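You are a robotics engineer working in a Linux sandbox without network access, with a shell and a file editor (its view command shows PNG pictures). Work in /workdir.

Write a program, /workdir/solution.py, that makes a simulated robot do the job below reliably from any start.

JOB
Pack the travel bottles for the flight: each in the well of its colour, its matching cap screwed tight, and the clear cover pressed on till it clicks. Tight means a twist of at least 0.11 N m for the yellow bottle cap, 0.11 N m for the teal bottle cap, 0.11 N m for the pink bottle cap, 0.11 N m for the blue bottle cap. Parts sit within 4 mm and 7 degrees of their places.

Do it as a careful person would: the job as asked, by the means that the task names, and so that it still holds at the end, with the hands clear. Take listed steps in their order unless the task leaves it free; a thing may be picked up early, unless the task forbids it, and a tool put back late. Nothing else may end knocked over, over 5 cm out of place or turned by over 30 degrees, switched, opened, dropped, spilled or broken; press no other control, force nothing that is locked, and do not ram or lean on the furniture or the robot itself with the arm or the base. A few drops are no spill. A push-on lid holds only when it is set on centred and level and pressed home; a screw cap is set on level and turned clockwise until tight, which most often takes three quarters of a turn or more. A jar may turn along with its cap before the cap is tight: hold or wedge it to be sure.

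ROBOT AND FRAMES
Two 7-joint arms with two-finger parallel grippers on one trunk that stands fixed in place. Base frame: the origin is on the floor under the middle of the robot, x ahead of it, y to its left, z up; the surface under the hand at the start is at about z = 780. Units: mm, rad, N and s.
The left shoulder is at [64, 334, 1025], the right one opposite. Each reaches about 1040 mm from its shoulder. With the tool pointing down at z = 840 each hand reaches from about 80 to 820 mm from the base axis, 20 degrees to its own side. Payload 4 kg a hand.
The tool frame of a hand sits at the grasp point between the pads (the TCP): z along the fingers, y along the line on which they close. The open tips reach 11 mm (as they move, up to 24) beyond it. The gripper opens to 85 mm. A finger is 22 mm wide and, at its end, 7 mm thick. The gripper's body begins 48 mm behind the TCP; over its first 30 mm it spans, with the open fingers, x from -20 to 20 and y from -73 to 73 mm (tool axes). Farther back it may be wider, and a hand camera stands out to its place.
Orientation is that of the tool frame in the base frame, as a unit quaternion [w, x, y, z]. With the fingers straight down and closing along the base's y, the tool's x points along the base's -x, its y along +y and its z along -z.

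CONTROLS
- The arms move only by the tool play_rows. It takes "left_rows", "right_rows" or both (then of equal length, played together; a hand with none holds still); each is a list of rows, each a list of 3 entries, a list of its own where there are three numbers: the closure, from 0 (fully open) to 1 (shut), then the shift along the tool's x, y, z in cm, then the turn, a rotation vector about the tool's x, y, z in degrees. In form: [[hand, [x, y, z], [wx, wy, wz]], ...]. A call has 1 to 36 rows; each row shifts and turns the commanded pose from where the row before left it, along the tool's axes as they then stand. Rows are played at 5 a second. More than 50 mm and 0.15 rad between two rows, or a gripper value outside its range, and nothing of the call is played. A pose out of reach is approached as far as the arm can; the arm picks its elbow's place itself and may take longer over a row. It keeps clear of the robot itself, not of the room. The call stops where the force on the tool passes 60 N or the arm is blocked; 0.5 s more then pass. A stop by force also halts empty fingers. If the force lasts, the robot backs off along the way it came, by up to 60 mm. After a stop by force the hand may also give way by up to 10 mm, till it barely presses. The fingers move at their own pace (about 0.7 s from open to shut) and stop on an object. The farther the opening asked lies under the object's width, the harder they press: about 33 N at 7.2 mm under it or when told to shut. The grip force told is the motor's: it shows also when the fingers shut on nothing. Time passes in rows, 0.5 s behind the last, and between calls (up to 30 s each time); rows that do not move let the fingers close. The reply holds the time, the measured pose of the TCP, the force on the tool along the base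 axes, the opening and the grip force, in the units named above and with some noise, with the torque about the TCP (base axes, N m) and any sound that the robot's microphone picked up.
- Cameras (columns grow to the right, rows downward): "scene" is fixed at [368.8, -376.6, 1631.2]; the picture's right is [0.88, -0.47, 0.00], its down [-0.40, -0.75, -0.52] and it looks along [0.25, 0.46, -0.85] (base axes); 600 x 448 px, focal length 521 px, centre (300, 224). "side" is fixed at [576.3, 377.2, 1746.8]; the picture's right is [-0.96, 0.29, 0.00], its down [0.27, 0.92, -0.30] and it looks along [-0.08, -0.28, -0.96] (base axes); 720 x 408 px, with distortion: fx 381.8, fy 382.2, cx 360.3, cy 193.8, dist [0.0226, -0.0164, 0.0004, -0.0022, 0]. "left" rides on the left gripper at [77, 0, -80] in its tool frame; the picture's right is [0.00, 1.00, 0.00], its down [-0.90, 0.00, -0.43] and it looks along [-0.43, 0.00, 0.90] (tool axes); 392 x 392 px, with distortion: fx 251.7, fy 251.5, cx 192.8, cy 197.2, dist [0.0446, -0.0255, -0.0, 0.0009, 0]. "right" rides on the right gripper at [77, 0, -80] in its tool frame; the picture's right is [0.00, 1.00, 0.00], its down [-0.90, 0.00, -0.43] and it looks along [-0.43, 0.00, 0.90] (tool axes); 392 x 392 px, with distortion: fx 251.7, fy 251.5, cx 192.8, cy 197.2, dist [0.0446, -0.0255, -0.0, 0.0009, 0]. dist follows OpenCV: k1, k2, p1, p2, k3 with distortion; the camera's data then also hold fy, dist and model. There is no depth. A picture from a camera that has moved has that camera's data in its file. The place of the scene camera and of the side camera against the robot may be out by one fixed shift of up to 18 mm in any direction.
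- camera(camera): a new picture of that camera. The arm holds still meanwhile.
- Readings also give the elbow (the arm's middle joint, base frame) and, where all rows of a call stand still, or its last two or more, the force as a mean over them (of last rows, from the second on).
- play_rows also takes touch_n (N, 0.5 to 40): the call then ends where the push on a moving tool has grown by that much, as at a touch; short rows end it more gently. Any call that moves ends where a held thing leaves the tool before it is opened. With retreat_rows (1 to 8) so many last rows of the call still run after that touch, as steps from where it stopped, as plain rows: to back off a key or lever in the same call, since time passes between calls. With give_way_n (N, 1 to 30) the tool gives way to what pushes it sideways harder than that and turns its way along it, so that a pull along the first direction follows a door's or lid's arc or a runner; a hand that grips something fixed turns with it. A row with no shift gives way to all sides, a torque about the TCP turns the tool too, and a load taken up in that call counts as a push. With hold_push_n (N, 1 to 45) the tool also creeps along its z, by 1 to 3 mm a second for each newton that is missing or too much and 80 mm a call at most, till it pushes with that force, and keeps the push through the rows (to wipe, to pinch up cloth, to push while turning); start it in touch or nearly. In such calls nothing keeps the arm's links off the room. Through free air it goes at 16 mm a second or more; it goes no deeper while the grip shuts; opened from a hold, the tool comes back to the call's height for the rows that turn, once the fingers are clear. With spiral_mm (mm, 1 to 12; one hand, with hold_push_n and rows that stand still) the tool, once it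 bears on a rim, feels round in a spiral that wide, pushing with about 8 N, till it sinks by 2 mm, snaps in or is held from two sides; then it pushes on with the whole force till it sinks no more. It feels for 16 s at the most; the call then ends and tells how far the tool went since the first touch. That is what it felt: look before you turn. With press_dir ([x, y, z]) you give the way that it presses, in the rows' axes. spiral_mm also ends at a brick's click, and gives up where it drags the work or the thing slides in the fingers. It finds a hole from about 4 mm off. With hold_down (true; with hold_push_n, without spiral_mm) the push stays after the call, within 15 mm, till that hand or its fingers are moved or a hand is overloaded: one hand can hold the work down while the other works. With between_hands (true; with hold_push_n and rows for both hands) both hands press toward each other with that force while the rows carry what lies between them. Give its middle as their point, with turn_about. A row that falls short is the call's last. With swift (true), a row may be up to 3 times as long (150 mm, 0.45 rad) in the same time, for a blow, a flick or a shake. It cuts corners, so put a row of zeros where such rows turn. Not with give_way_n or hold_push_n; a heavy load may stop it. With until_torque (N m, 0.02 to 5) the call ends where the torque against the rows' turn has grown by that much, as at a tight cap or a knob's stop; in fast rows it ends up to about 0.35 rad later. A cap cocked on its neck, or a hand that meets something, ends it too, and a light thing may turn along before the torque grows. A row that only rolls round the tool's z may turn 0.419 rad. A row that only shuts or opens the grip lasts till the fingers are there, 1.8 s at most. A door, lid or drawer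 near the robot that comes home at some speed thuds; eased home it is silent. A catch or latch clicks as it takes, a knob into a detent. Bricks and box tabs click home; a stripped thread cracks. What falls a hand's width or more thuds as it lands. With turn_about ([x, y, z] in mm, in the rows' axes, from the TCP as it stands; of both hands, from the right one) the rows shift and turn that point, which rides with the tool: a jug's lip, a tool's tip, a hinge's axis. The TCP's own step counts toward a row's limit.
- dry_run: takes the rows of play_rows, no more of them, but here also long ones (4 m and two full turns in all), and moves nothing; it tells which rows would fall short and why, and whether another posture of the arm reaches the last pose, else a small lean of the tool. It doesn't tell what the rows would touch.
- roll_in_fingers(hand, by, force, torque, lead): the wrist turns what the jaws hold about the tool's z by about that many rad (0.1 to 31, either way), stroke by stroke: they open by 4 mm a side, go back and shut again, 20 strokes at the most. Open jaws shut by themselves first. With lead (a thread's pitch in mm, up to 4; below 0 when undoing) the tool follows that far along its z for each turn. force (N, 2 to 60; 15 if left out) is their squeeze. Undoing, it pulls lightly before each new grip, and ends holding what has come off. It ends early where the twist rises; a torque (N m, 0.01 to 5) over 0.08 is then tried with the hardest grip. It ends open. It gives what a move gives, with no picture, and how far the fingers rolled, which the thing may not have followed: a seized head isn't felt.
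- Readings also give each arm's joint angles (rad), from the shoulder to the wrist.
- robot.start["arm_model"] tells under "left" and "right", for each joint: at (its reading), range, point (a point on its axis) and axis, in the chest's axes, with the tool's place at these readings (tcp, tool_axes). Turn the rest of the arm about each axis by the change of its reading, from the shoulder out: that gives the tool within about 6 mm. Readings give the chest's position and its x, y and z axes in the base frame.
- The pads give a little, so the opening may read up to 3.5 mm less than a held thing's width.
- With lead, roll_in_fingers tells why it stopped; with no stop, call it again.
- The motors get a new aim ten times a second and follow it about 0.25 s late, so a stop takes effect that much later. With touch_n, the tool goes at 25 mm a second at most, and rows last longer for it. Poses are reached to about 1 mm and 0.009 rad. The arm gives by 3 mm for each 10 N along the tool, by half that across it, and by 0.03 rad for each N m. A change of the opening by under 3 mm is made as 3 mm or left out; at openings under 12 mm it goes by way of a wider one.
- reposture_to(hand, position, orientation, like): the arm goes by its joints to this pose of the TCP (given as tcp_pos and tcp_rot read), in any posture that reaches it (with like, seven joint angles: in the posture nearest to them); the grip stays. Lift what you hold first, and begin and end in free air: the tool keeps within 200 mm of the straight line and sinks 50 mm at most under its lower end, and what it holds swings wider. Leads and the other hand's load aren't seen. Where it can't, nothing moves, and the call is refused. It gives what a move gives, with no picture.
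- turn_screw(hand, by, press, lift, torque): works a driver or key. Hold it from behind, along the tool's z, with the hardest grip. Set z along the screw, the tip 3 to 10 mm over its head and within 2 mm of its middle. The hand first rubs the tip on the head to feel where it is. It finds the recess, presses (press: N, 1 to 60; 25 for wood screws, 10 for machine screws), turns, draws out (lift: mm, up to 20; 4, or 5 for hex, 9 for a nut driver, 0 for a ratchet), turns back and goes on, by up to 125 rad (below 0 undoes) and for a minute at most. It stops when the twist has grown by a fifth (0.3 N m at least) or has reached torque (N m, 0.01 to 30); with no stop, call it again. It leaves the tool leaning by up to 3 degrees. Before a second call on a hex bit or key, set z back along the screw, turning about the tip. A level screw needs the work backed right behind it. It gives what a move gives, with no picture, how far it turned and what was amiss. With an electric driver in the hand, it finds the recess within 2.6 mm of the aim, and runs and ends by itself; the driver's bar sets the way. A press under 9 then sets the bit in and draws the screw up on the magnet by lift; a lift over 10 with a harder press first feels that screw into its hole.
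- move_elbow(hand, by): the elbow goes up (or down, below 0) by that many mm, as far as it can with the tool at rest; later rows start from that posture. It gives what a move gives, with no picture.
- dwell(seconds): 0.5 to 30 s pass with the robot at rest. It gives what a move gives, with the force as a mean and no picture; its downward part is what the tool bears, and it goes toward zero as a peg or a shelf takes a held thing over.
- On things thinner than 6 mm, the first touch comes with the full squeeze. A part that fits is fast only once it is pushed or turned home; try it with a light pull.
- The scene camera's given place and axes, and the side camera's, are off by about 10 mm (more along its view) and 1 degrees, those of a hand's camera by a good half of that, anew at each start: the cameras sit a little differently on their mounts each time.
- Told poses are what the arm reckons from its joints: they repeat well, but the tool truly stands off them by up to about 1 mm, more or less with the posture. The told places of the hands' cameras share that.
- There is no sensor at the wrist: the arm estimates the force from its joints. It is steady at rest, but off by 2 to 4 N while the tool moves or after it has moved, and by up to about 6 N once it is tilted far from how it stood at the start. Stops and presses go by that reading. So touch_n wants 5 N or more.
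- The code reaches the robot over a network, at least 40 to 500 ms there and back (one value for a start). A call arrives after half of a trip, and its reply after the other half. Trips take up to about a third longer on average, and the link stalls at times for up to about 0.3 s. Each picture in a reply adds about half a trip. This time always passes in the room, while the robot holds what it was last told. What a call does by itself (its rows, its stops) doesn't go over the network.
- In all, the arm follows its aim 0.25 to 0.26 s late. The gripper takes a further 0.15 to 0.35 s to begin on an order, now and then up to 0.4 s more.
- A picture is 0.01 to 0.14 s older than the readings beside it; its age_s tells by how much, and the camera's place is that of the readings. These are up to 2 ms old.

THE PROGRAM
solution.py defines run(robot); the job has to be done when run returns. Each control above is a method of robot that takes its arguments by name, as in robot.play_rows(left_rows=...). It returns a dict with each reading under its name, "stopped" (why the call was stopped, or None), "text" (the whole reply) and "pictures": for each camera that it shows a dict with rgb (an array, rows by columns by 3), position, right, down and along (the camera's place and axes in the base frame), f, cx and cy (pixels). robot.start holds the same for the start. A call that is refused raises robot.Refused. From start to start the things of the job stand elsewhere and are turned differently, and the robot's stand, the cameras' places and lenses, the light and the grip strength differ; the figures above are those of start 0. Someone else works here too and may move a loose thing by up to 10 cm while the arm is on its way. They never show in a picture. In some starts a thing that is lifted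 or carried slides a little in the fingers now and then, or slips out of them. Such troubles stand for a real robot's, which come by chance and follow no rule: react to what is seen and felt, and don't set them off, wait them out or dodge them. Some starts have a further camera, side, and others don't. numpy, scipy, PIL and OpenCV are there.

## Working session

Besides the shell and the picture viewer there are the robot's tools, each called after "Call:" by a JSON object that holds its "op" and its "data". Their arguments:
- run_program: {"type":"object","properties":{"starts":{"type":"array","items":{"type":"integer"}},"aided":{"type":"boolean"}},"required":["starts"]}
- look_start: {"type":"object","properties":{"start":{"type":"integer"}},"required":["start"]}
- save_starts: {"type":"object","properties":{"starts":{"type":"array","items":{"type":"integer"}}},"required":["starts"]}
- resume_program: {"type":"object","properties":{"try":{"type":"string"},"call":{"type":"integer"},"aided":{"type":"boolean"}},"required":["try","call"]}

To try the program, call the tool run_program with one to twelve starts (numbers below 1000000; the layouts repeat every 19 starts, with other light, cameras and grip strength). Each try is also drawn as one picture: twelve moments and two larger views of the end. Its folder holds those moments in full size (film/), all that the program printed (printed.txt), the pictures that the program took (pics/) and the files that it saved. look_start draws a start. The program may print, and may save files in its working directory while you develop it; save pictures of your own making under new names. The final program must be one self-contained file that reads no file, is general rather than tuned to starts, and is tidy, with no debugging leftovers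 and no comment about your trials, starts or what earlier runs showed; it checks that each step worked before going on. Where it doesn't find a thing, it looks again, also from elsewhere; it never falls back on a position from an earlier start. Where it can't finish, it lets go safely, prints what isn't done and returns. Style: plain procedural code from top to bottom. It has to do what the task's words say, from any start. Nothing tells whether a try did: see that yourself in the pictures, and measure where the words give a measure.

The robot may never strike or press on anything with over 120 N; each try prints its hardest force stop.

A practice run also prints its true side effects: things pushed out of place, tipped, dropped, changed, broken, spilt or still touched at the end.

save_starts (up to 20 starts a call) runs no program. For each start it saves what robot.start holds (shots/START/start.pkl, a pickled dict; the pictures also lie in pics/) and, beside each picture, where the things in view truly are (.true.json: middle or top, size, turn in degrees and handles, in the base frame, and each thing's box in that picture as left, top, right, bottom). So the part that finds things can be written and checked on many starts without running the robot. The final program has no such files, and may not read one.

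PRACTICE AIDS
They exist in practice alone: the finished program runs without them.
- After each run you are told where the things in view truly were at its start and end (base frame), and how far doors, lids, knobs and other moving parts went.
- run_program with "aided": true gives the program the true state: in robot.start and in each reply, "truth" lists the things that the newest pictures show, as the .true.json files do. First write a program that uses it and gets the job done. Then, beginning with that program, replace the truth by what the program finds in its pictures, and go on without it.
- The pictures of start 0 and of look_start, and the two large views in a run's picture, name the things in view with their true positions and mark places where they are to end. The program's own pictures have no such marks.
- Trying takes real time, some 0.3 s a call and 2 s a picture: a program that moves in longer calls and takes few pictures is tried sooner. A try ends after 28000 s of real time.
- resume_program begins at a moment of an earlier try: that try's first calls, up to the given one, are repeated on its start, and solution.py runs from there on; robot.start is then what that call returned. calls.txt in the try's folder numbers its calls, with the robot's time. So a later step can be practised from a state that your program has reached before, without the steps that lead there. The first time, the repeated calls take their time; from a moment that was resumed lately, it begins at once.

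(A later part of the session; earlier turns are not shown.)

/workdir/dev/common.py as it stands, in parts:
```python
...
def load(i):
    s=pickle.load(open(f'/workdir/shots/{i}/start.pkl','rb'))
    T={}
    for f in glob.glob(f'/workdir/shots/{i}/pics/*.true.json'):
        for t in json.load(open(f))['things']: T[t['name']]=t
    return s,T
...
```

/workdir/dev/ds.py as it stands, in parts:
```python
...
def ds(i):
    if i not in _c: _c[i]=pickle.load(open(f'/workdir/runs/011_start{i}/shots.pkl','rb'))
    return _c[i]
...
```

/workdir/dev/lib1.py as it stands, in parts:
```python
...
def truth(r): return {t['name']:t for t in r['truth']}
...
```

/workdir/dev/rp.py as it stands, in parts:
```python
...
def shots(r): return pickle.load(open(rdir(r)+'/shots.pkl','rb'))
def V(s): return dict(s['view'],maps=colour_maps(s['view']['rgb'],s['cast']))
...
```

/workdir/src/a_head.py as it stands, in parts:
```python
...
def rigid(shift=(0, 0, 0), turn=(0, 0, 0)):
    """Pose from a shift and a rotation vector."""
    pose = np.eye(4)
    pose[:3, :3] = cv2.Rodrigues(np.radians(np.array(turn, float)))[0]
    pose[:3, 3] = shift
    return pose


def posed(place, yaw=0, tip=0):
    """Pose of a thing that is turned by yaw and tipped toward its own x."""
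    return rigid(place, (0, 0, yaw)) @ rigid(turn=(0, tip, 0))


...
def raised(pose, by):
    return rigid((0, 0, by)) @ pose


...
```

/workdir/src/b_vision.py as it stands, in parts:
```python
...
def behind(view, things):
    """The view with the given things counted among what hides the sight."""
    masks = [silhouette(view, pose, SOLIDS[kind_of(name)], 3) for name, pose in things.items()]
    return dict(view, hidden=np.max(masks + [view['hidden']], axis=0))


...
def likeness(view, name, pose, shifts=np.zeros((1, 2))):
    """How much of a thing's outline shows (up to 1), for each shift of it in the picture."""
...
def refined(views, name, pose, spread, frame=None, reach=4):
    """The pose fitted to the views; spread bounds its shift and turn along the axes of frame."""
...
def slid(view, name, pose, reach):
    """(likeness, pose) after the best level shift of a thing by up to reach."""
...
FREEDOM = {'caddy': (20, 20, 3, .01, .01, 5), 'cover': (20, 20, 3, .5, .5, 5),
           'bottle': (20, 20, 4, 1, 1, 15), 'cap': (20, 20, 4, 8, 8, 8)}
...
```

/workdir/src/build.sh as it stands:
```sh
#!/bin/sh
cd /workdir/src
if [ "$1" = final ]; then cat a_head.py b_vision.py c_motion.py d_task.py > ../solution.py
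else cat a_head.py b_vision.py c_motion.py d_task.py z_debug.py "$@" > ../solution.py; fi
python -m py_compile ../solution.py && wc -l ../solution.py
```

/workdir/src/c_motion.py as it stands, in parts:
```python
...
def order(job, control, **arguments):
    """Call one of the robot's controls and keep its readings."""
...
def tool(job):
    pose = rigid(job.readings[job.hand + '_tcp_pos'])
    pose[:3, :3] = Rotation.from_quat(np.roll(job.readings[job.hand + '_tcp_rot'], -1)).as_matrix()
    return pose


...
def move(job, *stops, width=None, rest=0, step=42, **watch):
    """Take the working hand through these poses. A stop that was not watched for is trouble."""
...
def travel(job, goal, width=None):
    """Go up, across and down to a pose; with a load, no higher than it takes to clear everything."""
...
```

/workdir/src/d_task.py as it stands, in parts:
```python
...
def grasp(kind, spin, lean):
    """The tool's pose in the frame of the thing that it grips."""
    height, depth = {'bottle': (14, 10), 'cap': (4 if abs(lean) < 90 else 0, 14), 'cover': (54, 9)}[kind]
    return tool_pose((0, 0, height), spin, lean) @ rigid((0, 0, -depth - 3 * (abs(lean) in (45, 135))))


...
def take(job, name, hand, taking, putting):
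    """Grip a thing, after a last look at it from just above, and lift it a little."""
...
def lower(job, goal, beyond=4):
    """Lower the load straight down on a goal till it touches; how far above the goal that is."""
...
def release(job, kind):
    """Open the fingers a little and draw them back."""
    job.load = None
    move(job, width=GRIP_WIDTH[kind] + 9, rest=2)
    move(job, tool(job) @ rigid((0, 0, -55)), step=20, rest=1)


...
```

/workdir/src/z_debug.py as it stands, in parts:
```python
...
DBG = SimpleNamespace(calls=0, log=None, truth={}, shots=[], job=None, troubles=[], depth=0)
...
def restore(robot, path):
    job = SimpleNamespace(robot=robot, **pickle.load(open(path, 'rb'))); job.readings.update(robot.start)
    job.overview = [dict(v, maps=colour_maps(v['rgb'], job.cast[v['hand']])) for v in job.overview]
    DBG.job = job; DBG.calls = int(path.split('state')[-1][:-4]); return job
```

Call:
{"op": "run_program", "data": {"starts": [8,0], "aided": true}}

```text
start 8: the program ran to its end; ended at 391 s after 162 calls; force stops 0; side effects: none; picture: runs/013_start8/film.png
truly, at the start (base frame, mm): bottle caddy middle [645.0, -110.0, 805.0], turned -90.0 degrees; yellow travel bottle middle [705.0, -410.0, 834.0], turned -90.0 degrees; teal travel bottle middle [595.0, -320.0, 834.0], turned -90.0 degrees; pink travel bottle middle [595.0, -410.0, 834.0], turned -90.0 degrees; blue travel bottle middle [705.0, -320.0, 834.0], turned -90.0 degrees; yellow bottle cap middle [575.0, 80.0, 799.0], turned -90.0 degrees; teal bottle cap middle [575.0, 220.0, 799.0], turned -90.0 degrees; pink bottle cap middle [495.0, -134.0, 794.0], turned 8.0 degrees; blue bottle cap middle [525.0, 304.0, 799.0], turned 22.0 degrees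; clear caddy cover middle [745.0, 170.0, 852.0], turned -90.0 degrees; grey felt board middle [675.0, -110.0, 784.0], turned -90.0 degrees
truly, at the end (base frame, mm): bottle caddy middle [645.0, -110.0, 805.0], turned -90.0 degrees; yellow travel bottle middle [645.0, -26.0, 842.0], turned -91.0 degrees; teal travel bottle middle [645.0, -82.0, 842.0], turned 0.0 degrees; pink travel bottle middle [645.0, -139.0, 842.0], turned -1.0 degrees; blue travel bottle middle [645.0, -195.0, 842.0], turned 0.0 degrees; yellow bottle cap middle [562.0, -31.0, 799.0], turned 137.0 degrees; teal bottle cap middle [575.0, 220.0, 799.0], turned -90.0 degrees; pink bottle cap middle [495.0, -134.0, 794.0], turned 8.0 degrees; blue bottle cap middle [525.0, 304.0, 799.0], turned 22.0 degrees; clear caddy cover middle [745.0, 170.0, 852.0], turned -90.0 degrees; grey felt board middle [675.0, -110.0, 784.0], turned -90.0 degrees; leaflet middle [960.0, -110.0, 913.0], turned -90.0 degrees
truly, parts that move: iron heat dial turns from 0 (shut) to 270 (open) degrees: 0 at the start, 0 to 0 on the way, 0 at the end
, subject)
  File "solution.py", line 945, in persist
    if step(job, subject):
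       ~~~~^^^^^^^^^^^^^^
  File "solution.py", line 1037, in logged
    if len(DBG.troubles) >= MAX_TROUBLES: raise KeyboardInterrupt
                                          ^^^^^^^^^^^^^^^^^^^^^^^
KeyboardInterrupt

inside 4 calls 162 pics 50 cpu 24 ['109:the caddy does not show where it should', '125:the caddy does not show where it should', '141:the caddy does not show where it should', '157:the caddy does not show where it should']

start 0: the program ran to its end; ended at 284 s after 149 calls; force stops 0; side effects: none; picture: runs/013_start0/film.png
truly, at the start (base frame, mm): bottle caddy middle [575.0, 43.0, 805.0], turned -89.0 degrees; yellow travel bottle middle [642.0, -256.0, 834.0], turned -89.0 degrees; teal travel bottle middle [530.0, -168.0, 834.0], turned -89.0 degrees; pink travel bottle middle [532.0, -258.0, 834.0], turned -89.0 degrees; blue travel bottle middle [640.0, -166.0, 834.0], turned -89.0 degrees; yellow bottle cap middle [461.0, 442.0, 799.0], turned -10.0 degrees; teal bottle cap middle [498.0, 371.0, 799.0], turned -89.0 degrees; pink bottle cap middle [559.0, 303.0, 799.0], turned -89.0 degrees; blue bottle cap middle [514.0, 446.0, 799.0], turned -132.0 degrees; clear caddy cover middle [669.0, 325.0, 852.0], turned -89.0 degrees; grey felt board middle [605.0, 44.0, 784.0], turned -89.0 degrees
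truly, at the end (base frame, mm): bottle caddy middle [575.0, 43.0, 805.0], turned -89.0 degrees; yellow travel bottle middle [574.0, 126.0, 842.0], turned -88.0 degrees; teal travel bottle middle [575.0, 71.0, 842.0], turned 2.0 degrees; pink travel bottle middle [576.0, 15.0, 842.0], turned 1.0 degrees; blue travel bottle middle [578.0, -42.0, 842.0], turned 1.0 degrees; yellow bottle cap middle [481.0, 179.0, 799.0], turned -41.0 degrees; teal bottle cap middle [498.0, 371.0, 799.0], turned -89.0 degrees; pink bottle cap middle [559.0, 303.0, 799.0], turned -89.0 degrees; blue bottle cap middle [514.0, 446.0, 799.0], turned -132.0 degrees; clear caddy cover middle [669.0, 325.0, 852.0], turned -89.0 degrees; grey felt board middle [605.0, 44.0, 784.0], turned -89.0 degrees; left hasp middle [444.0, -690.0, 873.0], turned to 100.0 degrees (shut 0.0, open 100.0); iron heat dial middle [745.0, -485.0, 865.0], turned to 0.0 degrees (shut 0.0, open 270.0); leaflet middle [910.0, 40.0, 913.0], turned -90.0 degrees; iron middle [730.0, -485.0, 862.0], turned 0.0 degrees
truly, parts that move: iron heat dial turns from 0 (shut) to 270 (open) degrees: 0 at the start, 0 to 0 on the way, 0 at the end; left hasp turns from 0 (shut) to 100 (open) degrees: 100 at the start, 100 to 100 on the way, 100 at the end
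, subject)
  File "solution.py", line 945, in persist
    if step(job, subject):
       ~~~~^^^^^^^^^^^^^^
  File "solution.py", line 1037, in logged
    if len(DBG.troubles) >= MAX_TROUBLES: raise KeyboardInterrupt
                                          ^^^^^^^^^^^^^^^^^^^^^^^
KeyboardInterrupt

inside 4 calls 149 pics 47 cpu 25 ['96:the caddy does not show where it should', '112:the caddy does not show where it should', '128:the caddy does not show where it should', '144:the caddy does not show where it should']
```

```bash
cd /workdir; awk '$1>=41 && $1<=110' runs/013_start8/log.txt | grep -v "   \. " | cut -c1-170; cd dev; python rp.py 13_8 24 25 28 32 33 35 36 37
```

```text
 42  122.0    picture 18
 42  122.0   see yellow bottle 0.89 [ 704.1 -408.9  836.3] tilt 0.4 yaw 89.1 ERR [-0.9  1.1  2.3] T0 y-90.0
 42  122.0   plan yellow bottle 1 0.0s ('right', array([ 704.1, -408.7,  860.3,   -0.9,    0. ,   -0.4]), array([645.4, -25.4, 865.4,  -0.8,   0. ,  -0. ]))
 44  126.0    picture 19
 44  126.0   follow yellow bottle 1.00 [ 1.   0.7 -0.8] [ 705.1 -408.2  835.5] tilt 0.3 yaw 89.0 ERR [0.1 1.8 1.5] T0 y-90.0
 49  138.3    picture 20
 49  138.3   grip yellow bottle shift [-2.6 -0.8  5.2] turn [-0.1  1.7  0.1] 0.91 [629.9 -24.8 880.3] tilt 1.7 yaw -91.4 ERR [-3.1  1.2 -2.7] T0 y-91.0
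 49  138.3   follow caddy 0.88 [-1.6  0.1  0.5] [ 642.7 -109.3  804.8] tilt 0.0 yaw -90.9 ERR [-2.3  0.7 -0.2] T0 y-90.0
 51  143.9   lowered yellow bottle -1.6
 54  147.6    picture 21
 54  147.6   follow caddy 0.86 [ 0.2 -0.1 -0.2] [ 642.9 -109.4  804.6] tilt 0.0 yaw -90.8 ERR [-2.1  0.6 -0.4] T0 y-90.0
 54  147.6   see yellow bottle 0.78 [644.3 -24.7 842.3] tilt 0.3 yaw -92.2 ERR [-0.7  1.3  0.3] T0 y-91.0
 54  147.6 STEP teal bottle
 56  151.9    picture 22
 56  151.9   see teal bottle 0.89 [ 594.  -319.   836.3] tilt 0.2 yaw -0.8 ERR [-1.   1.   2.3] T0 y-90.0
 56  151.9   plan teal bottle 1 0.0s ('right', array([ 594. , -319. ,  860.3,   -0.8,    0.1,    0.1]), array([643.3, -81.4, 865.6,  89.2,   0. ,   0. ]))
 58  155.7    picture 23
 58  155.7   follow teal bottle 1.00 [ 0.7  0.4 -0.7] [ 594.7 -318.6  835.6] tilt 0.1 yaw -0.8 ERR [-0.3  1.4  1.6] T0 y-90.0
 63  168.4    picture 24
 63  168.4   grip teal bottle shift [-0.3 -0.3  3.3] turn [-0.   1.1  0.1] 0.79 [641.6 -97.  943.4] tilt 1.4 yaw -91.1 ERR [-1.4  0.  -0.6] T0 y-1.0
 63  168.4   follow caddy 0.63 [1.2 0.4 0.1] [ 644.  -109.1  804.7] tilt 0.0 yaw -90.8 ERR [-1.   0.9 -0.3] T0 y-90.0
 65  176.4   lowered teal bottle -0.4
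 68  180.1    picture 25
 68  180.1   follow caddy 0.79 [-0.1  0.1 -0.5] [ 644.  -109.   804.2] tilt 0.0 yaw -90.8 ERR [-1.   1.  -0.8] T0 y-90.0
 68  180.1   see teal bottle 0.59 [644.1 -80.4 843.9] tilt 0.3 yaw -91.7 ERR [-0.9  1.6  1.9] T0 y0.0
 68  180.1 STEP pink bottle
 70  185.3    picture 26
 70  185.3   see pink bottle 0.87 [ 594.2 -409.1  836.2] tilt 0.1 yaw -0.8 ERR [-0.8  0.9  2.2] T0 y-90.0
 70  185.3   plan pink bottle 1 0.0s ('right', array([ 594.3, -409. ,  860.2,   -0.8,    0.1,   -0. ]), array([ 643.6, -137. ,  865.2,   89.2,    0. ,    0. ]))
 72  189.0    picture 27
 72  189.0   follow pink bottle 1.00 [ 0.6  0.7 -0.7] [ 594.8 -408.3  835.4] tilt 0.2 yaw -1.0 ERR [-0.2  1.7  1.4] T0 y-90.0
 77  201.9    picture 28
 77  201.9   grip pink bottle shift [-0.9 -0.4  2.5] turn [0.2 1.2 0. ] 0.62 [ 642.3 -153.8  945.2] tilt 1.3 yaw -90.4 ERR [-0.7  0.2 -0.8] T0 y0.0
 77  201.9   follow caddy 0.67 [0.9 0.  0.9] [ 644.9 -109.   805.2] tilt 0.0 yaw -90.7 ERR [-0.1  1.   0.2] T0 y-90.0
 79  210.0   lowered pink bottle -1.1
 82  213.9    picture 29
 82  213.9   follow caddy 0.60 [-0.3 -0.1 -0.8] [ 644.6 -109.1  804.4] tilt 0.0 yaw -90.8 ERR [-0.4  0.9 -0.6] T0 y-90.0
 82  213.9   see pink bottle 0.62 [ 644.  -137.7  843.3] tilt 0.2 yaw -91.9 ERR [-1.   1.3  1.3] T0 y0.0
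 82  213.9 STEP blue bottle
 84  219.2    picture 30
 84  219.2   see blue bottle 0.87 [ 703.9 -318.9  836.2] tilt 0.1 yaw -0.7 ERR [-1.1  1.1  2.2] T0 y-90.0
 84  219.2   plan blue bottle 1 0.0s ('right', array([ 703.9, -318.9,  860.2,   -0.7,   -0.1,   -0. ]), array([ 643.4, -193.1,  865.4,   89.2,    0. ,    0. ]))
 86  223.2    picture 31
 86  223.2   follow blue bottle 1.00 [ 0.8  0.2 -0.8] [ 704.8 -318.7  835.4] tilt 0.2 yaw -0.8 ERR [-0.2  1.3  1.4] T0 y-90.0
 91  236.1    picture 32
 91  236.1   grip blue bottle shift [ 1.9 -0.5  2.9] turn [ 0.6  3.9 -0. ] 0.47 [ 642.8 -206.5  944.3] tilt 4.2 yaw -91.0 ERR [-1.2  2.5 -0.7] T0 y-1.0
 91  236.1   follow caddy 0.63 [1.2 0.4 0.6] [ 645.8 -108.7  805. ] tilt 0.0 yaw -90.8 ERR [ 0.8  1.3 -0. ] T0 y-90.0
 93  244.0   lowered blue bottle -0.0
 96  247.7    picture 33
 96  247.7   follow caddy 0.41 [-1.  -0.1  1.3] [ 644.8 -108.8  806.3] tilt 0.0 yaw -90.6 ERR [-0.2  1.2  1.3] T0 y-90.0
 96  247.7   see blue bottle 0.59 [ 643.6 -192.6  844. ] tilt 0.1 yaw -90.6 ERR [-1.4  2.4  2. ] T0 y0.0
 96  247.7 STEP yellow cap
 99  258.1    picture 34
 99  258.1   see yellow cap 0.94 [574.9  80.3 800.2] tilt 0.3 yaw 0.2 ERR [-0.1  0.3  1.2] T0 y-90.0
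101  261.4    picture 35
101  261.4   tilt yellow cap [573.3  80.  799.9] tilt 8.2 yaw 0.8 ERR [-1.7 -0.   0.9] T0 y-90.0
101  261.4   plan yellow cap 1 0.1s ('right', array([573.7,  79.3, 817.9,  30.7,  -2.2,   2.4]), array([643.2, -24.8, 905.6,  -0.6, -10. ,  -0. ]))
104  272.4    picture 36
104  272.4   follow yellow cap 0.94 [0.5 1.  0.1] [573.8  80.9 800. ] tilt 8.1 yaw 0.8 ERR [-1.2  0.9  1. ] T0 y-90.0
109  283.6    picture 37
109  283.6   grip yellow cap shift [ 5.9 -1.8 -7.2] turn [ -0.  -21.1  -0. ] 0.75 [625.3 -22.6 927. ] tilt 20.9 yaw -90.5 ERR [4.3 1.4 9. ] T8 y-122.0
109  283.6 TROUBLE the caddy does not show where it should
```

View /workdir/dev/o.png

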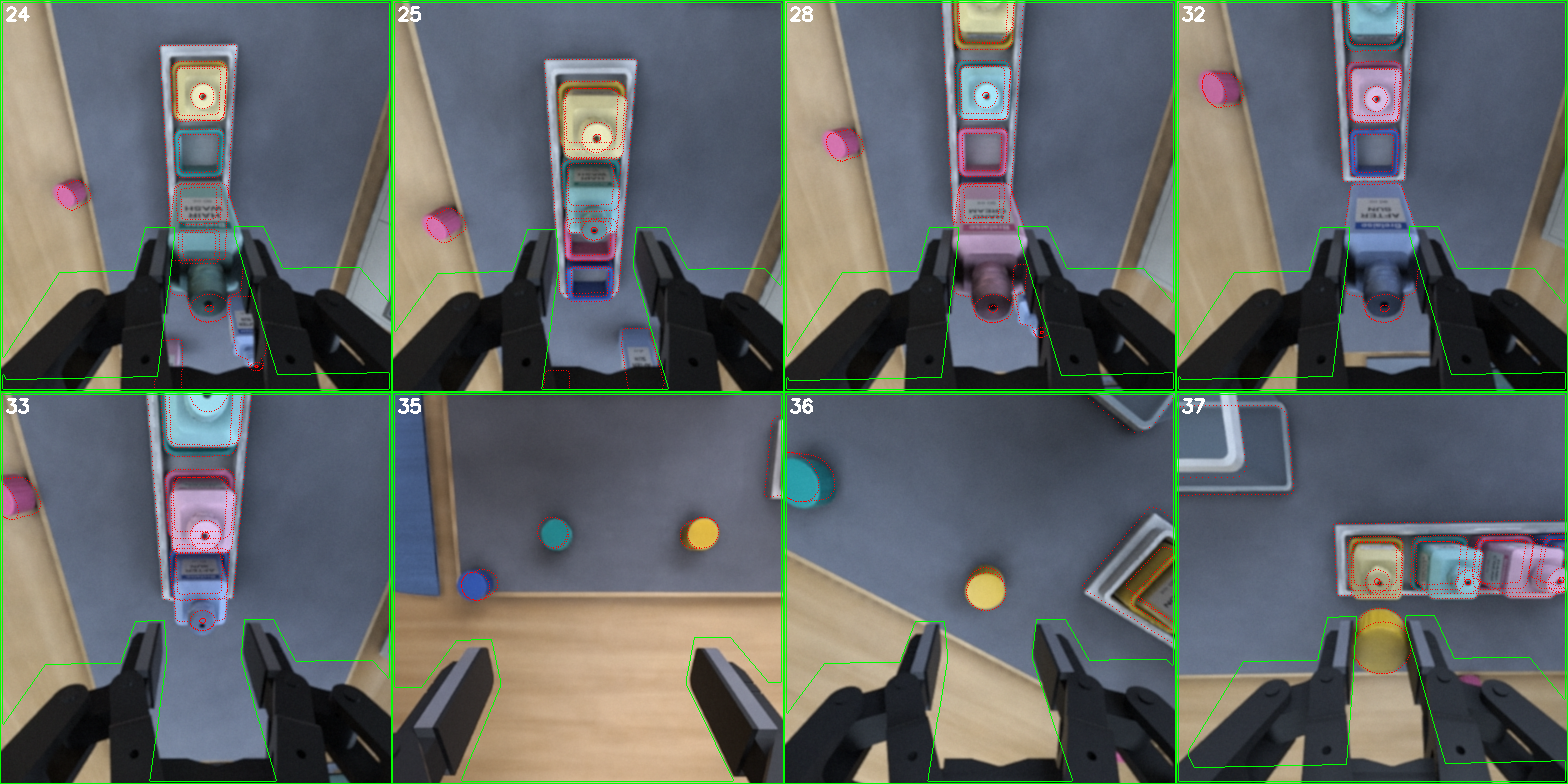

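```bash
cd /workdir/dev; cat > t1.py <<'E'
from rp import *
for r in '13_8','13_0':
  S=shots(r)
  for k,s in enumerate(S):
    if not s['inside'] or s['by'][-1] not in('carry','seat_bottle'): continue
    v=V(s); C=s['things']['caddy']
    if s['load']: v=behind(v,{s['load']:s['tool']@s['grip']})
    vb=behind(v,{n:s['things'][n] for n in s['inside']})
    sc,p=slid(v,'caddy',C,12); a,p=refined([vb],'caddy',p,FREEDOM['caddy'],reach=3)
    t=s['truth']['caddy']
    print(r,k,s['load'],f"{sc:.2f} {likeness(v,'caddy',p)[0]:.2f} {likeness(vb,'caddy',p)[0]:.2f} agr {a:.2f}",p[:3,3]-t['centre'],[round(float(slid(v,'caddy',C@rigid(d),12)[0]),2) for d in((56,0,0),(-56,0,0),(25,0,0),(-25,0,0),(0,25,0))])
E
python t1.py; python rp.py 13_8 34 36 37
```

```text
13_8 24 teal bottle 0.67 0.66 0.63 agr 0.71 [-1.   0.9 -0.3] [0.0, 0.0, 0.21, 0.15, 0.2]
13_8 25 None 0.69 0.71 0.72 agr 0.48 [-1.   1.  -0.8] [0.08, 0.05, 0.19, 0.24, 0.21]
13_8 28 pink bottle 0.72 0.72 0.67 agr 0.68 [-0.1  1.   0.2] [0.0, 0.0, 0.22, 0.15, 0.19]
13_8 29 None 0.63 0.60 0.56 agr 0.43 [-0.5  1.  -0.5] [0.07, 0.0, 0.21, 0.22, 0.16]
13_8 32 blue bottle 0.75 0.76 0.66 agr 0.65 [ 0.8  1.4 -0.1] [0.0, 0.0, 0.22, 0.2, 0.23]
13_8 33 None 0.49 0.48 0.47 agr 0.37 [-0.3  1.3  1.8] [0.04, 0.0, 0.16, 0.24, 0.1]
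13_8 37 yellow cap 0.46 0.46 0.32 agr 0.76 [-1.7  0.2 -1.2] [0.02, 0.0, 0.15, 0.22, 0.11]
13_8 41 yellow cap 0.45 0.46 0.32 agr 0.73 [-1.7  0.6 -1.2] [0.03, 0.0, 0.15, 0.23, 0.12]
13_8 45 yellow cap 0.47 0.47 0.33 agr 0.75 [-1.5  0.5 -1. ] [0.03, 0.0, 0.15, 0.23, 0.12]
13_8 49 yellow cap 0.46 0.45 0.19 agr 0.78 [-1.8  0.3 -1.2] [0.03, 0.0, 0.1, 0.2, 0.17]
13_0 24 teal bottle 0.68 0.68 0.61 agr 0.58 [ 3.  -0.  -1.8] [0.0, 0.04, 0.19, 0.17, 0.17]
13_0 25 None 0.57 0.59 0.64 agr 0.48 [ 2.5 -0.2 -2.4] [0.08, 0.08, 0.14, 0.25, 0.14]
13_0 28 pink bottle 0.67 0.68 0.63 agr 0.62 [ 2.9  0.2 -1.5] [0.0, 0.02, 0.19, 0.14, 0.17]
13_0 29 None 0.55 0.53 0.47 agr 0.46 [ 2.3  0.1 -2.5] [0.07, 0.0, 0.18, 0.18, 0.17]
13_0 32 blue bottle 0.74 0.76 0.63 agr 0.58 [ 2.8  0.5 -0.7] [0.0, 0.0, 0.21, 0.19, 0.21]
13_0 33 None 0.53 0.47 0.41 agr 0.46 [ 2.5  0.4 -2.1] [0.06, 0.0, 0.15, 0.18, 0.15]
13_0 38 yellow cap 0.44 0.43 0.17 agr 0.71 [ 0.7  0.3 -1.2] [0.02, 0.0, 0.13, 0.18, 0.16]
13_0 42 yellow cap 0.47 0.44 0.17 agr 0.78 [ 1.   0.5 -1.3] [0.02, 0.0, 0.14, 0.21, 0.15]
13_0 46 yellow cap 0.46 0.45 0.18 agr 0.79 [ 1.1  0.3 -1.5] [0.02, 0.0, 0.13, 0.19, 0.15]
```

View /workdir/dev/o.png

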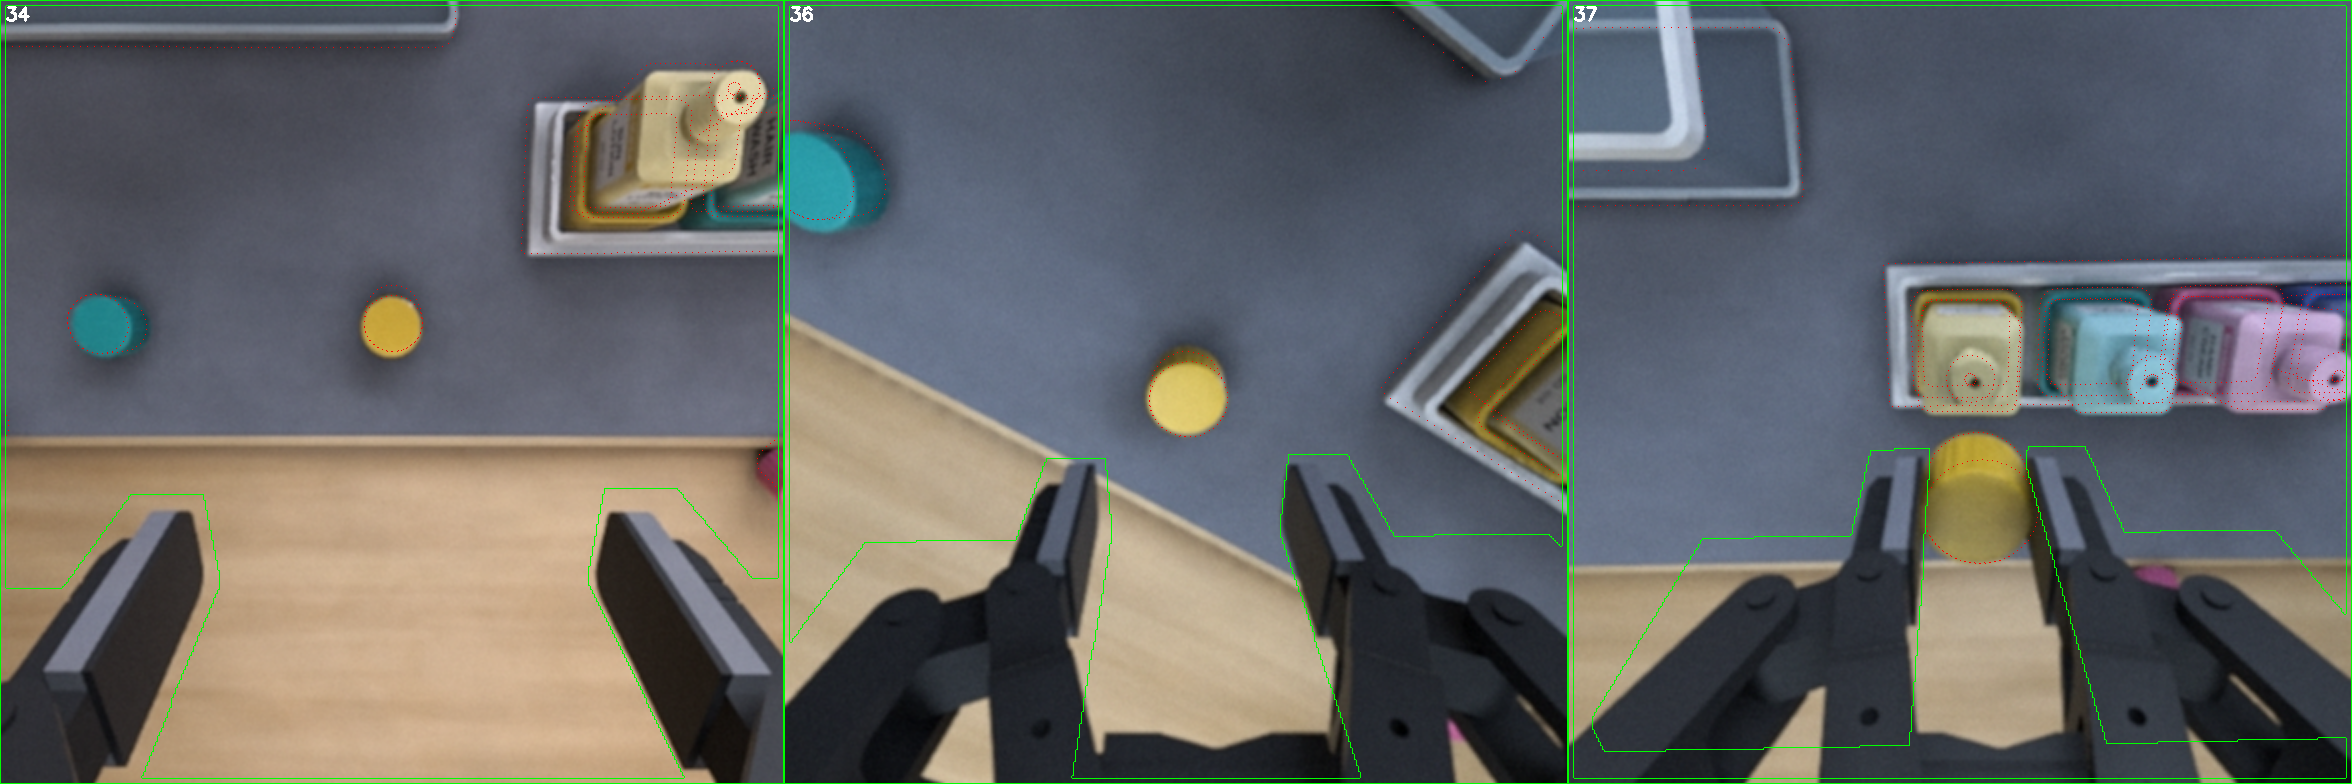

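```bash
cd /workdir; awk '$1>=20 && $1<=97' runs/013_start0/log.txt | grep -E "mount|follow|grip|tilt yellow|lowered" | cut -c1-170; cd dev; cat ds.py; python - <<'E'
from ds import *
d=ds(0)
for s in d['shots']: print({k:(v if k in('hand','tag','name','label') else '') for k,v in s.items()}); break
import collections; print(collections.Counter((s['hand'],str(s.get('tag'))[:8]) for s in d['shots']))
E
```

```text
 29   64.9   mount left [-0.4  1.9 -0.2] [ 0.1 -0.3  0.1] [576.3  43.2 804.9] tilt 0.0 yaw -88.8 ERR [ 1.3  0.2 -0.1] T0 y-89.0
 40   88.2   mount right [-0.5  0.3 -4.5] [-0.4  0.2 -0.2] [577.6  42.8 802.3] tilt 0.0 yaw -88.8 ERR [ 2.6 -0.2 -2.7] T0 y-89.0
 44  104.7   follow yellow bottle 1.00 [-0.1  0.1 -0.8] [ 643.7 -256.   833.3] tilt 0.4 yaw 91.4 ERR [ 1.7  0.  -0.7] T0 y-89.0
 49  114.7   grip yellow bottle shift [-2.8  0.   2.7] turn [ 0.   0.8 -0. ] 0.92 [559.4 127.2 881.9] tilt 0.6 yaw -88.9 ERR [ 0.4  0.2 -4.1] T1 y-89.0
 49  114.7   follow caddy 0.89 [-0.6 -0.1  0.4] [577.   42.7 802.8] tilt 0.0 yaw -88.6 ERR [ 2.  -0.3 -2.2] T0 y-89.0
 51  118.9   lowered yellow bottle -1.7
 54  121.7   follow caddy 0.86 [0.3 0.2 0.1] [577.3  42.9 802.9] tilt 0.0 yaw -89.0 ERR [ 2.3 -0.1 -2.1] T0 y-89.0
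 58  127.5   follow teal bottle 1.00 [-0.3 -0.2 -1. ] [ 531.7 -168.4  833. ] tilt 0.2 yaw 91.4 ERR [ 1.7 -0.4 -1. ] T0 y-89.0
 63  137.8   grip teal bottle shift [-2.3  1.3  2. ] turn [-0.   1.5  0.1] 0.60 [578.   53.8 942.8] tilt 1.5 yaw -89.2 ERR [ 2.  -1.2 -3.2] T0 y1.0
 63  137.8   follow caddy 0.61 [0.7 0.1 0.4] [578.   43.  803.3] tilt 0.0 yaw -88.8 ERR [ 3.  -0.  -1.7] T0 y-89.0
 65  144.3   lowered teal bottle -0.3
 68  147.0   follow caddy 0.76 [-0.4 -0.1 -0.7] [577.5  42.8 802.5] tilt 0.0 yaw -88.9 ERR [ 2.5 -0.2 -2.5] T0 y-89.0
 72  153.6   follow pink bottle 1.00 [ 0.   0.2 -1. ] [ 533.9 -258.2  832.9] tilt 0.3 yaw 91.2 ERR [ 1.9 -0.2 -1.1] T0 y-89.0
 77  163.8   grip pink bottle shift [-3.2  1.2  1.9] turn [ 0.2  1.6 -0.1] 0.64 [580.3  -3.1 942.7] tilt 2.0 yaw -89.0 ERR [ 1.3 -2.1 -3.3] T0 y1.0
 77  163.8   follow caddy 0.63 [0.3 0.4 1. ] [577.9  43.2 803.6] tilt 0.0 yaw -88.9 ERR [ 2.9  0.2 -1.4] T0 y-89.0
 79  170.3   lowered pink bottle -1.3
 82  173.1   follow caddy 0.52 [-0.5 -0.1 -1.2] [577.3  43.1 802.3] tilt 0.0 yaw -88.9 ERR [ 2.3  0.1 -2.7] T0 y-89.0
 86  179.7   follow blue bottle 1.00 [-0.2  0.  -0.9] [ 641.6 -165.9  833.1] tilt 0.3 yaw 1.3 ERR [ 1.6  0.1 -0.9] T0 y-89.0
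 91  189.9   grip blue bottle shift [-1.   0.6  1.6] turn [ 0.8  2.  -0.1] 0.41 [579.9 -56.4 943. ] tilt 2.3 yaw -88.8 ERR [ 0.9 -0.4 -2. ] T1 y1.0
 91  189.9   follow caddy 0.63 [0.5 0.3 2. ] [577.8  43.5 804.3] tilt 0.0 yaw -88.8 ERR [ 2.8  0.5 -0.7] T0 y-89.0
 93  196.3   lowered blue bottle -0.9
import pickle,numpy as np,cv2
from common import *
DS=[0,3,5,12,13,15,20,62,81,157]
_c={}
def ds(i):
    if i not in _c: _c[i]=pickle.load(open(f'/workdir/runs/011_start{i}/shots.pkl','rb'))
    return _c[i]
def pic(s): return s['r']['pictures'][s['hand']]
CAL=pickle.load(open('/workdir/dev/cal.pkl','rb'))
def tr(s,name):
    for t in s['r']['truth']:
        if t['name']==name: return t
def truth_pose(t,i=None,h=None):
    from v0 import rigid
    c=np.array(t['centre'],float)
    if i is not None: x=CAL[i,h]; c=c+[x[7],-x[6],x[8]]
    H=t['size'][2]
    if t['tilt']<3: T=rigid(c,[0,0,t['yaw']])
    elif 'travel' in t['name']:
        a=min((t['yaw']+k*90 for k in range(4)),key=lambda a:np.cos(np.radians(a))); T=rigid(c,[0,0,a])@rigid(turn=[0,90,0])
    else: T=rigid(c,[0,-t['tilt'],0])
    return T@rigid([0,0,-H/2])
{'tag': 'survey', 'hand': 'left', 'r': ''}
Counter({('right', 'caddy'): 5, ('left', 'caddy'): 5, ('left', 'survey'): 3, ('right', 'survey'): 3, ('left', 'clear ca'): 2, ('right', 'fingers'): 1, ('right', 'fingers4'): 1, ('right', 'yellow t'): 1, ('right', 'teal tra'): 1, ('right', 'pink tra'): 1, ('right', 'blue tra'): 1, ('left', 'fingers'): 1, ('left', 'fingers4'): 1, ('left', 'yellow b'): 1, ('left', 'teal bot'): 1, ('left', 'pink bot'): 1, ('left', 'blue bot'): 1})
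```

```bash
cd /workdir/dev; python - <<'E'
from common import *
for i in range(19):
    s,T=load(i); c=T['bottle caddy']
    o=[(n[0],t['tilt'],t['centre'][2],round(t['centre'][0]-c['centre'][0])) for n,t in T.items() if 'cap' in n.split()[-1] and (t['tilt'] or t['centre'][2]<798)]
    if o: print(i,o)
E
cd ../src; cat > /tmp/t_cap.py <<'E'

def test(robot):
    job = restore(robot, '/workdir/runs/013_start8/state96.pkl')
    def T(n):
        order(job, 'camera', camera='scene'); t = DBG.truth[n]; return np.array(t['centre'], float), t['tilt']
    name = 'yellow cap'
    c = T(name)[0]
    job.things[name] = posed(c)
    g = grasp('cap', 0, 0)
    take(job, name, 'right', g, g)
    b = T('yellow bottle')[0]; H = posed(b + (0, 0, 44.5))
    for dx, ti in (0, 0), (2, 0), (3.5, 0), (0, 8), (0, 15), (3, 10), (-3, 10), (5, 0), (0, 25), (6.5, 0):
        goal = rigid((dx, 0, 0)) @ H @ rigid((0, 0, -8), (0, ti, 0)) @ rigid((0, 0, 8))
        travel(job, raised(goal, 25) @ g)
        p0, t0 = T(name)
        r = lower(job, goal); p1, t1 = T(name); f = job.readings['right_ft_force']
        release(job, 'cap'); p2, t2 = T(name); b2 = T('yellow bottle')
        print(dx, ti, 'held', (p0 - b)[:2], t0, f'low {r:.1f}', p1 - b, t1, 'rel', p2 - b, t2, 'bottle', b2[0] - b, b2[1])
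        if norm((p2 - b)[:2]) > 12: break
        move(job, posed(p2) @ g); move(job, width=15, rest=2); job.load = name; move(job, raised(tool(job), 25), step=12)
E
./build.sh /tmp/t_cap.py
```

```text
1 [('y', 27, 795.0, -145), ('b', 26, 795.0, -145)]
2 [('t', 22, 795.0, -148), ('b', 20, 794.0, -149)]
3 [('y', 26, 795.0, -145), ('b', 22, 795.0, -148)]
5 [('y', 24, 795.0, -147), ('t', 29, 796.0, -144), ('p', 23, 795.0, -147)]
6 [('y', 23, 795.0, -147)]
7 [('y', 25, 795.0, -145), ('t', 22, 795.0, -147), ('p', 22, 795.0, -148)]
8 [('p', 20, 794.0, -150)]
9 [('y', 25, 795.0, -145)]
10 [('t', 20, 794.0, -149), ('p', 23, 795.0, -147)]
11 [('t', 26, 795.0, -145), ('p', 20, 794.0, -150)]
12 [('t', 23, 795.0, -147), ('p', 23, 795.0, -147)]
15 [('y', 23, 795.0, -147), ('b', 25, 795.0, -146)]
18 [('y', 24, 795.0, -146)]
1078 ../solution.py
```

Call:
{"op": "resume_program", "data": {"try": "013_start8", "call": 96, "aided": true}}

```text
start 8: the program ran to its end; ended at 320 s after 45 calls; force stops 0; side effects: tb yellow cap is still touched; picture: runs/014_start8/film.png
truly, at the start (base frame, mm): bottle caddy middle [645.0, -110.0, 805.0], turned -90.0 degrees; yellow travel bottle middle [705.0, -410.0, 834.0], turned -90.0 degrees; teal travel bottle middle [595.0, -320.0, 834.0], turned -90.0 degrees; pink travel bottle middle [595.0, -410.0, 834.0], turned -90.0 degrees; blue travel bottle middle [705.0, -320.0, 834.0], turned -90.0 degrees; yellow bottle cap middle [575.0, 80.0, 799.0], turned -90.0 degrees; teal bottle cap middle [575.0, 220.0, 799.0], turned -90.0 degrees; pink bottle cap middle [495.0, -134.0, 794.0], turned 8.0 degrees; blue bottle cap middle [525.0, 304.0, 799.0], turned 22.0 degrees; clear caddy cover middle [745.0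, 170.0, 852.0], turned -90.0 degrees; grey felt board middle [675.0, -110.0, 784.0], turned -90.0 degrees
truly, at the end (base frame, mm): bottle caddy middle [645.0, -110.0, 805.0], turned -90.0 degrees; yellow travel bottle middle [642.0, -24.0, 868.0], turned -90.0 degrees; teal travel bottle middle [646.0, -82.0, 842.0], turned -1.0 degrees; pink travel bottle middle [646.0, -139.0, 842.0], turned -1.0 degrees; blue travel bottle middle [645.0, -195.0, 842.0], turned 0.0 degrees; yellow bottle cap middle [647.0, -25.0, 912.0], turned -90.0 degrees; teal bottle cap middle [575.0, 220.0, 799.0], turned -90.0 degrees; pink bottle cap middle [495.0, -134.0, 794.0], turned 8.0 degrees; blue bottle cap middle [525.0, 304.0, 799.0], turned 22.0 degrees; clear caddy cover middle [745.0, 170.0, 852.0], turned -90.0 degrees; grey felt board middle [675.0, -110.0, 784.0], turned -90.0 degrees; leaflet middle [960.0, -110.0, 913.0], turned -90.0 degrees
truly, parts that move: iron heat dial turns from 0 (shut) to 270 (open) degrees: 0 at the start, 0 to 0 on the way, 0 at the end
0 0 held [1. 0.] 0 low -0.6 [ 0.  0. 45.] 0 rel [ 0. -1. 44.] 0 bottle [ 0. -1.  0.] 0
2 0 held [3. 0.] 0 low -0.6 [ 1. -1. 45.] 0 rel [ 1. -1. 44.] 0 bottle [ 1. -1.  0.] 0
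3.5 0 held [4. 0.] 1 low 0.2 [ 3.  0. 45.] 1 rel [ 2.  1. 44.] 0 bottle [2. 1. 0.] 0
ob, *a, **k); say('  lowered', job.load, f'{r:.1f}'); return r
                                ~^^^^^^^^^^^^^^
  File "solution.py", line 766, in lower
    raise Trouble(f'the {job.load} cannot be brought there as it is held')
<run_path>.Trouble: the yellow cap cannot be brought there as it is held

inside 4 calls 141 pics 1 cpu 1 ['141:the yellow cap cannot be brought there as it is held']
```

```bash
cd /workdir/src; sed -i 's/for dx, ti in .*/for dx, ti in (0, -8), (0, -15), (2.5, -10), (-2.5, -10), (0, -24), (-5, 0), (-6.5, 0):/; s/move(job, posed(p2) @ g); move(job, width=15, rest=2);/move(job, posed(p2) @ g); move(job, width=15, rest=2); move(job, posed(p2, 12) @ g);/' /tmp/t_cap.py; ./build.sh /tmp/t_cap.py; tail -22 ../runs/014_start8/log.txt | head -12 | cut -c1-150
```

```text
1078 ../solution.py
131  306.2    . r 1 {'touch_n': 6} [647.8 -25.7 904.7   0.    0.    0.1] w 28.8 F [ 0.5 -0.4 -1. ] Mz 0.14 q [-0.   0.   1.4 -0.5] stopped in row 1 (r
131  306.2   lowered yellow cap 0.2
133  308.8    . r 2  [647.7 -25.6 904.7   0.    0.   -0. ] w 38.0 F [ 1.  -0.3 -1.3] Mz 0.14 q [-0.   0.   1.4 -0.5] 
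134  310.6    . r 4  [648.6 -25.4 959.9   0.    0.    0.1] w 38.0 F [-0.4  1.2 -0.7] Mz -0.11 q [-0.   0.   1.6 -0.5] 
137  313.5    . r 2  [646.3 -25.7 903.6   0.    0.   -0. ] w 38.0 F [-0.7  0.  -0.3] Mz 0.03 q [-0.   0.   1.4 -0.5] 
138  315.4    . r 2  [646.4 -25.5 903.5   0.    0.   -0. ] w 28.8 F [-0.3  0.5  0.1] Mz -0.02 q [-0.   0.   1.4 -0.5] 
139  317.0    . r 3  [646.4 -25.6 928.9   0.    0.   -0. ] w 28.8 F [ 0.7  1.3 -2. ] Mz -0.22 q [-0.   0.   1.5 -0.5] 
140  319.0    . r 5  [648.6 -25.6 928.9   0.2   6.1   0.9] w 28.8 F [ 0.3  1.2 -0.9] Mz 0.13 q [-0.1 -0.   1.7 -0.5] 
141  319.0 TROUBLE the yellow cap cannot be brought there as it is held
141  319.0 Traceback (most recent call last):
  File "solution.py", line 1049, in _
    try: (globals().get('test') or f)(robot)
```

Call:
{"op": "resume_program", "data": {"try": "013_start8", "call": 96, "aided": true}}

```text
start 8: the program ran to its end; ended at 315 s after 42 calls; force stops 0; side effects: none; picture: runs/015_start8/film.png
truly, at the start (base frame, mm): bottle caddy middle [645.0, -110.0, 805.0], turned -90.0 degrees; yellow travel bottle middle [705.0, -410.0, 834.0], turned -90.0 degrees; teal travel bottle middle [595.0, -320.0, 834.0], turned -90.0 degrees; pink travel bottle middle [595.0, -410.0, 834.0], turned -90.0 degrees; blue travel bottle middle [705.0, -320.0, 834.0], turned -90.0 degrees; yellow bottle cap middle [575.0, 80.0, 799.0], turned -90.0 degrees; teal bottle cap middle [575.0, 220.0, 799.0], turned -90.0 degrees; pink bottle cap middle [495.0, -134.0, 794.0], turned 8.0 degrees; blue bottle cap middle [525.0, 304.0, 799.0], turned 22.0 degrees; clear caddy cover middle [745.0, 170.0, 852.0], turned -90.0 degrees; grey felt board middle [675.0, -110.0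, 784.0], turned -90.0 degrees
truly, at the end (base frame, mm): bottle caddy middle [647.0, -110.0, 805.0], turned -88.0 degrees; yellow travel bottle middle [643.0, -26.0, 842.0], turned -88.0 degrees; teal travel bottle middle [646.0, -82.0, 842.0], turned 2.0 degrees; pink travel bottle middle [647.0, -139.0, 842.0], turned 2.0 degrees; blue travel bottle middle [649.0, -195.0, 842.0], turned 2.0 degrees; yellow bottle cap middle [804.0, -37.0, 799.0], turned -87.0 degrees; teal bottle cap middle [575.0, 220.0, 799.0], turned -90.0 degrees; pink bottle cap middle [495.0, -134.0, 794.0], turned 8.0 degrees; blue bottle cap middle [525.0, 304.0, 799.0], turned 22.0 degrees; clear caddy cover middle [745.0, 170.0, 852.0], turned -90.0 degrees; grey felt board middle [675.0, -110.0, 784.0], turned -90.0 degrees; leaflet middle [960.0, -110.0, 913.0], turned -90.0 degrees
0 -8 held [0. 0.] 8 low 0.8 [-1.  0. 46.] 6 rel [ 0.  0. 44.] 0 bottle [0. 0. 0.] 0
0 -15 held [-2. -1.] 15 low 11.8 [-2.  0. 57.] 15 rel [-1.  0. 45.] 0 bottle [-1.  0.  0.] 0
2.5 -10 held [1. 0.] 10 low 13.2 [ 1.  0. 57.] 10 rel [159. -11. -43.] 180 bottle [-2.  0.  0.] 0
inside 4 calls 138 pics 1 cpu 1 []
```

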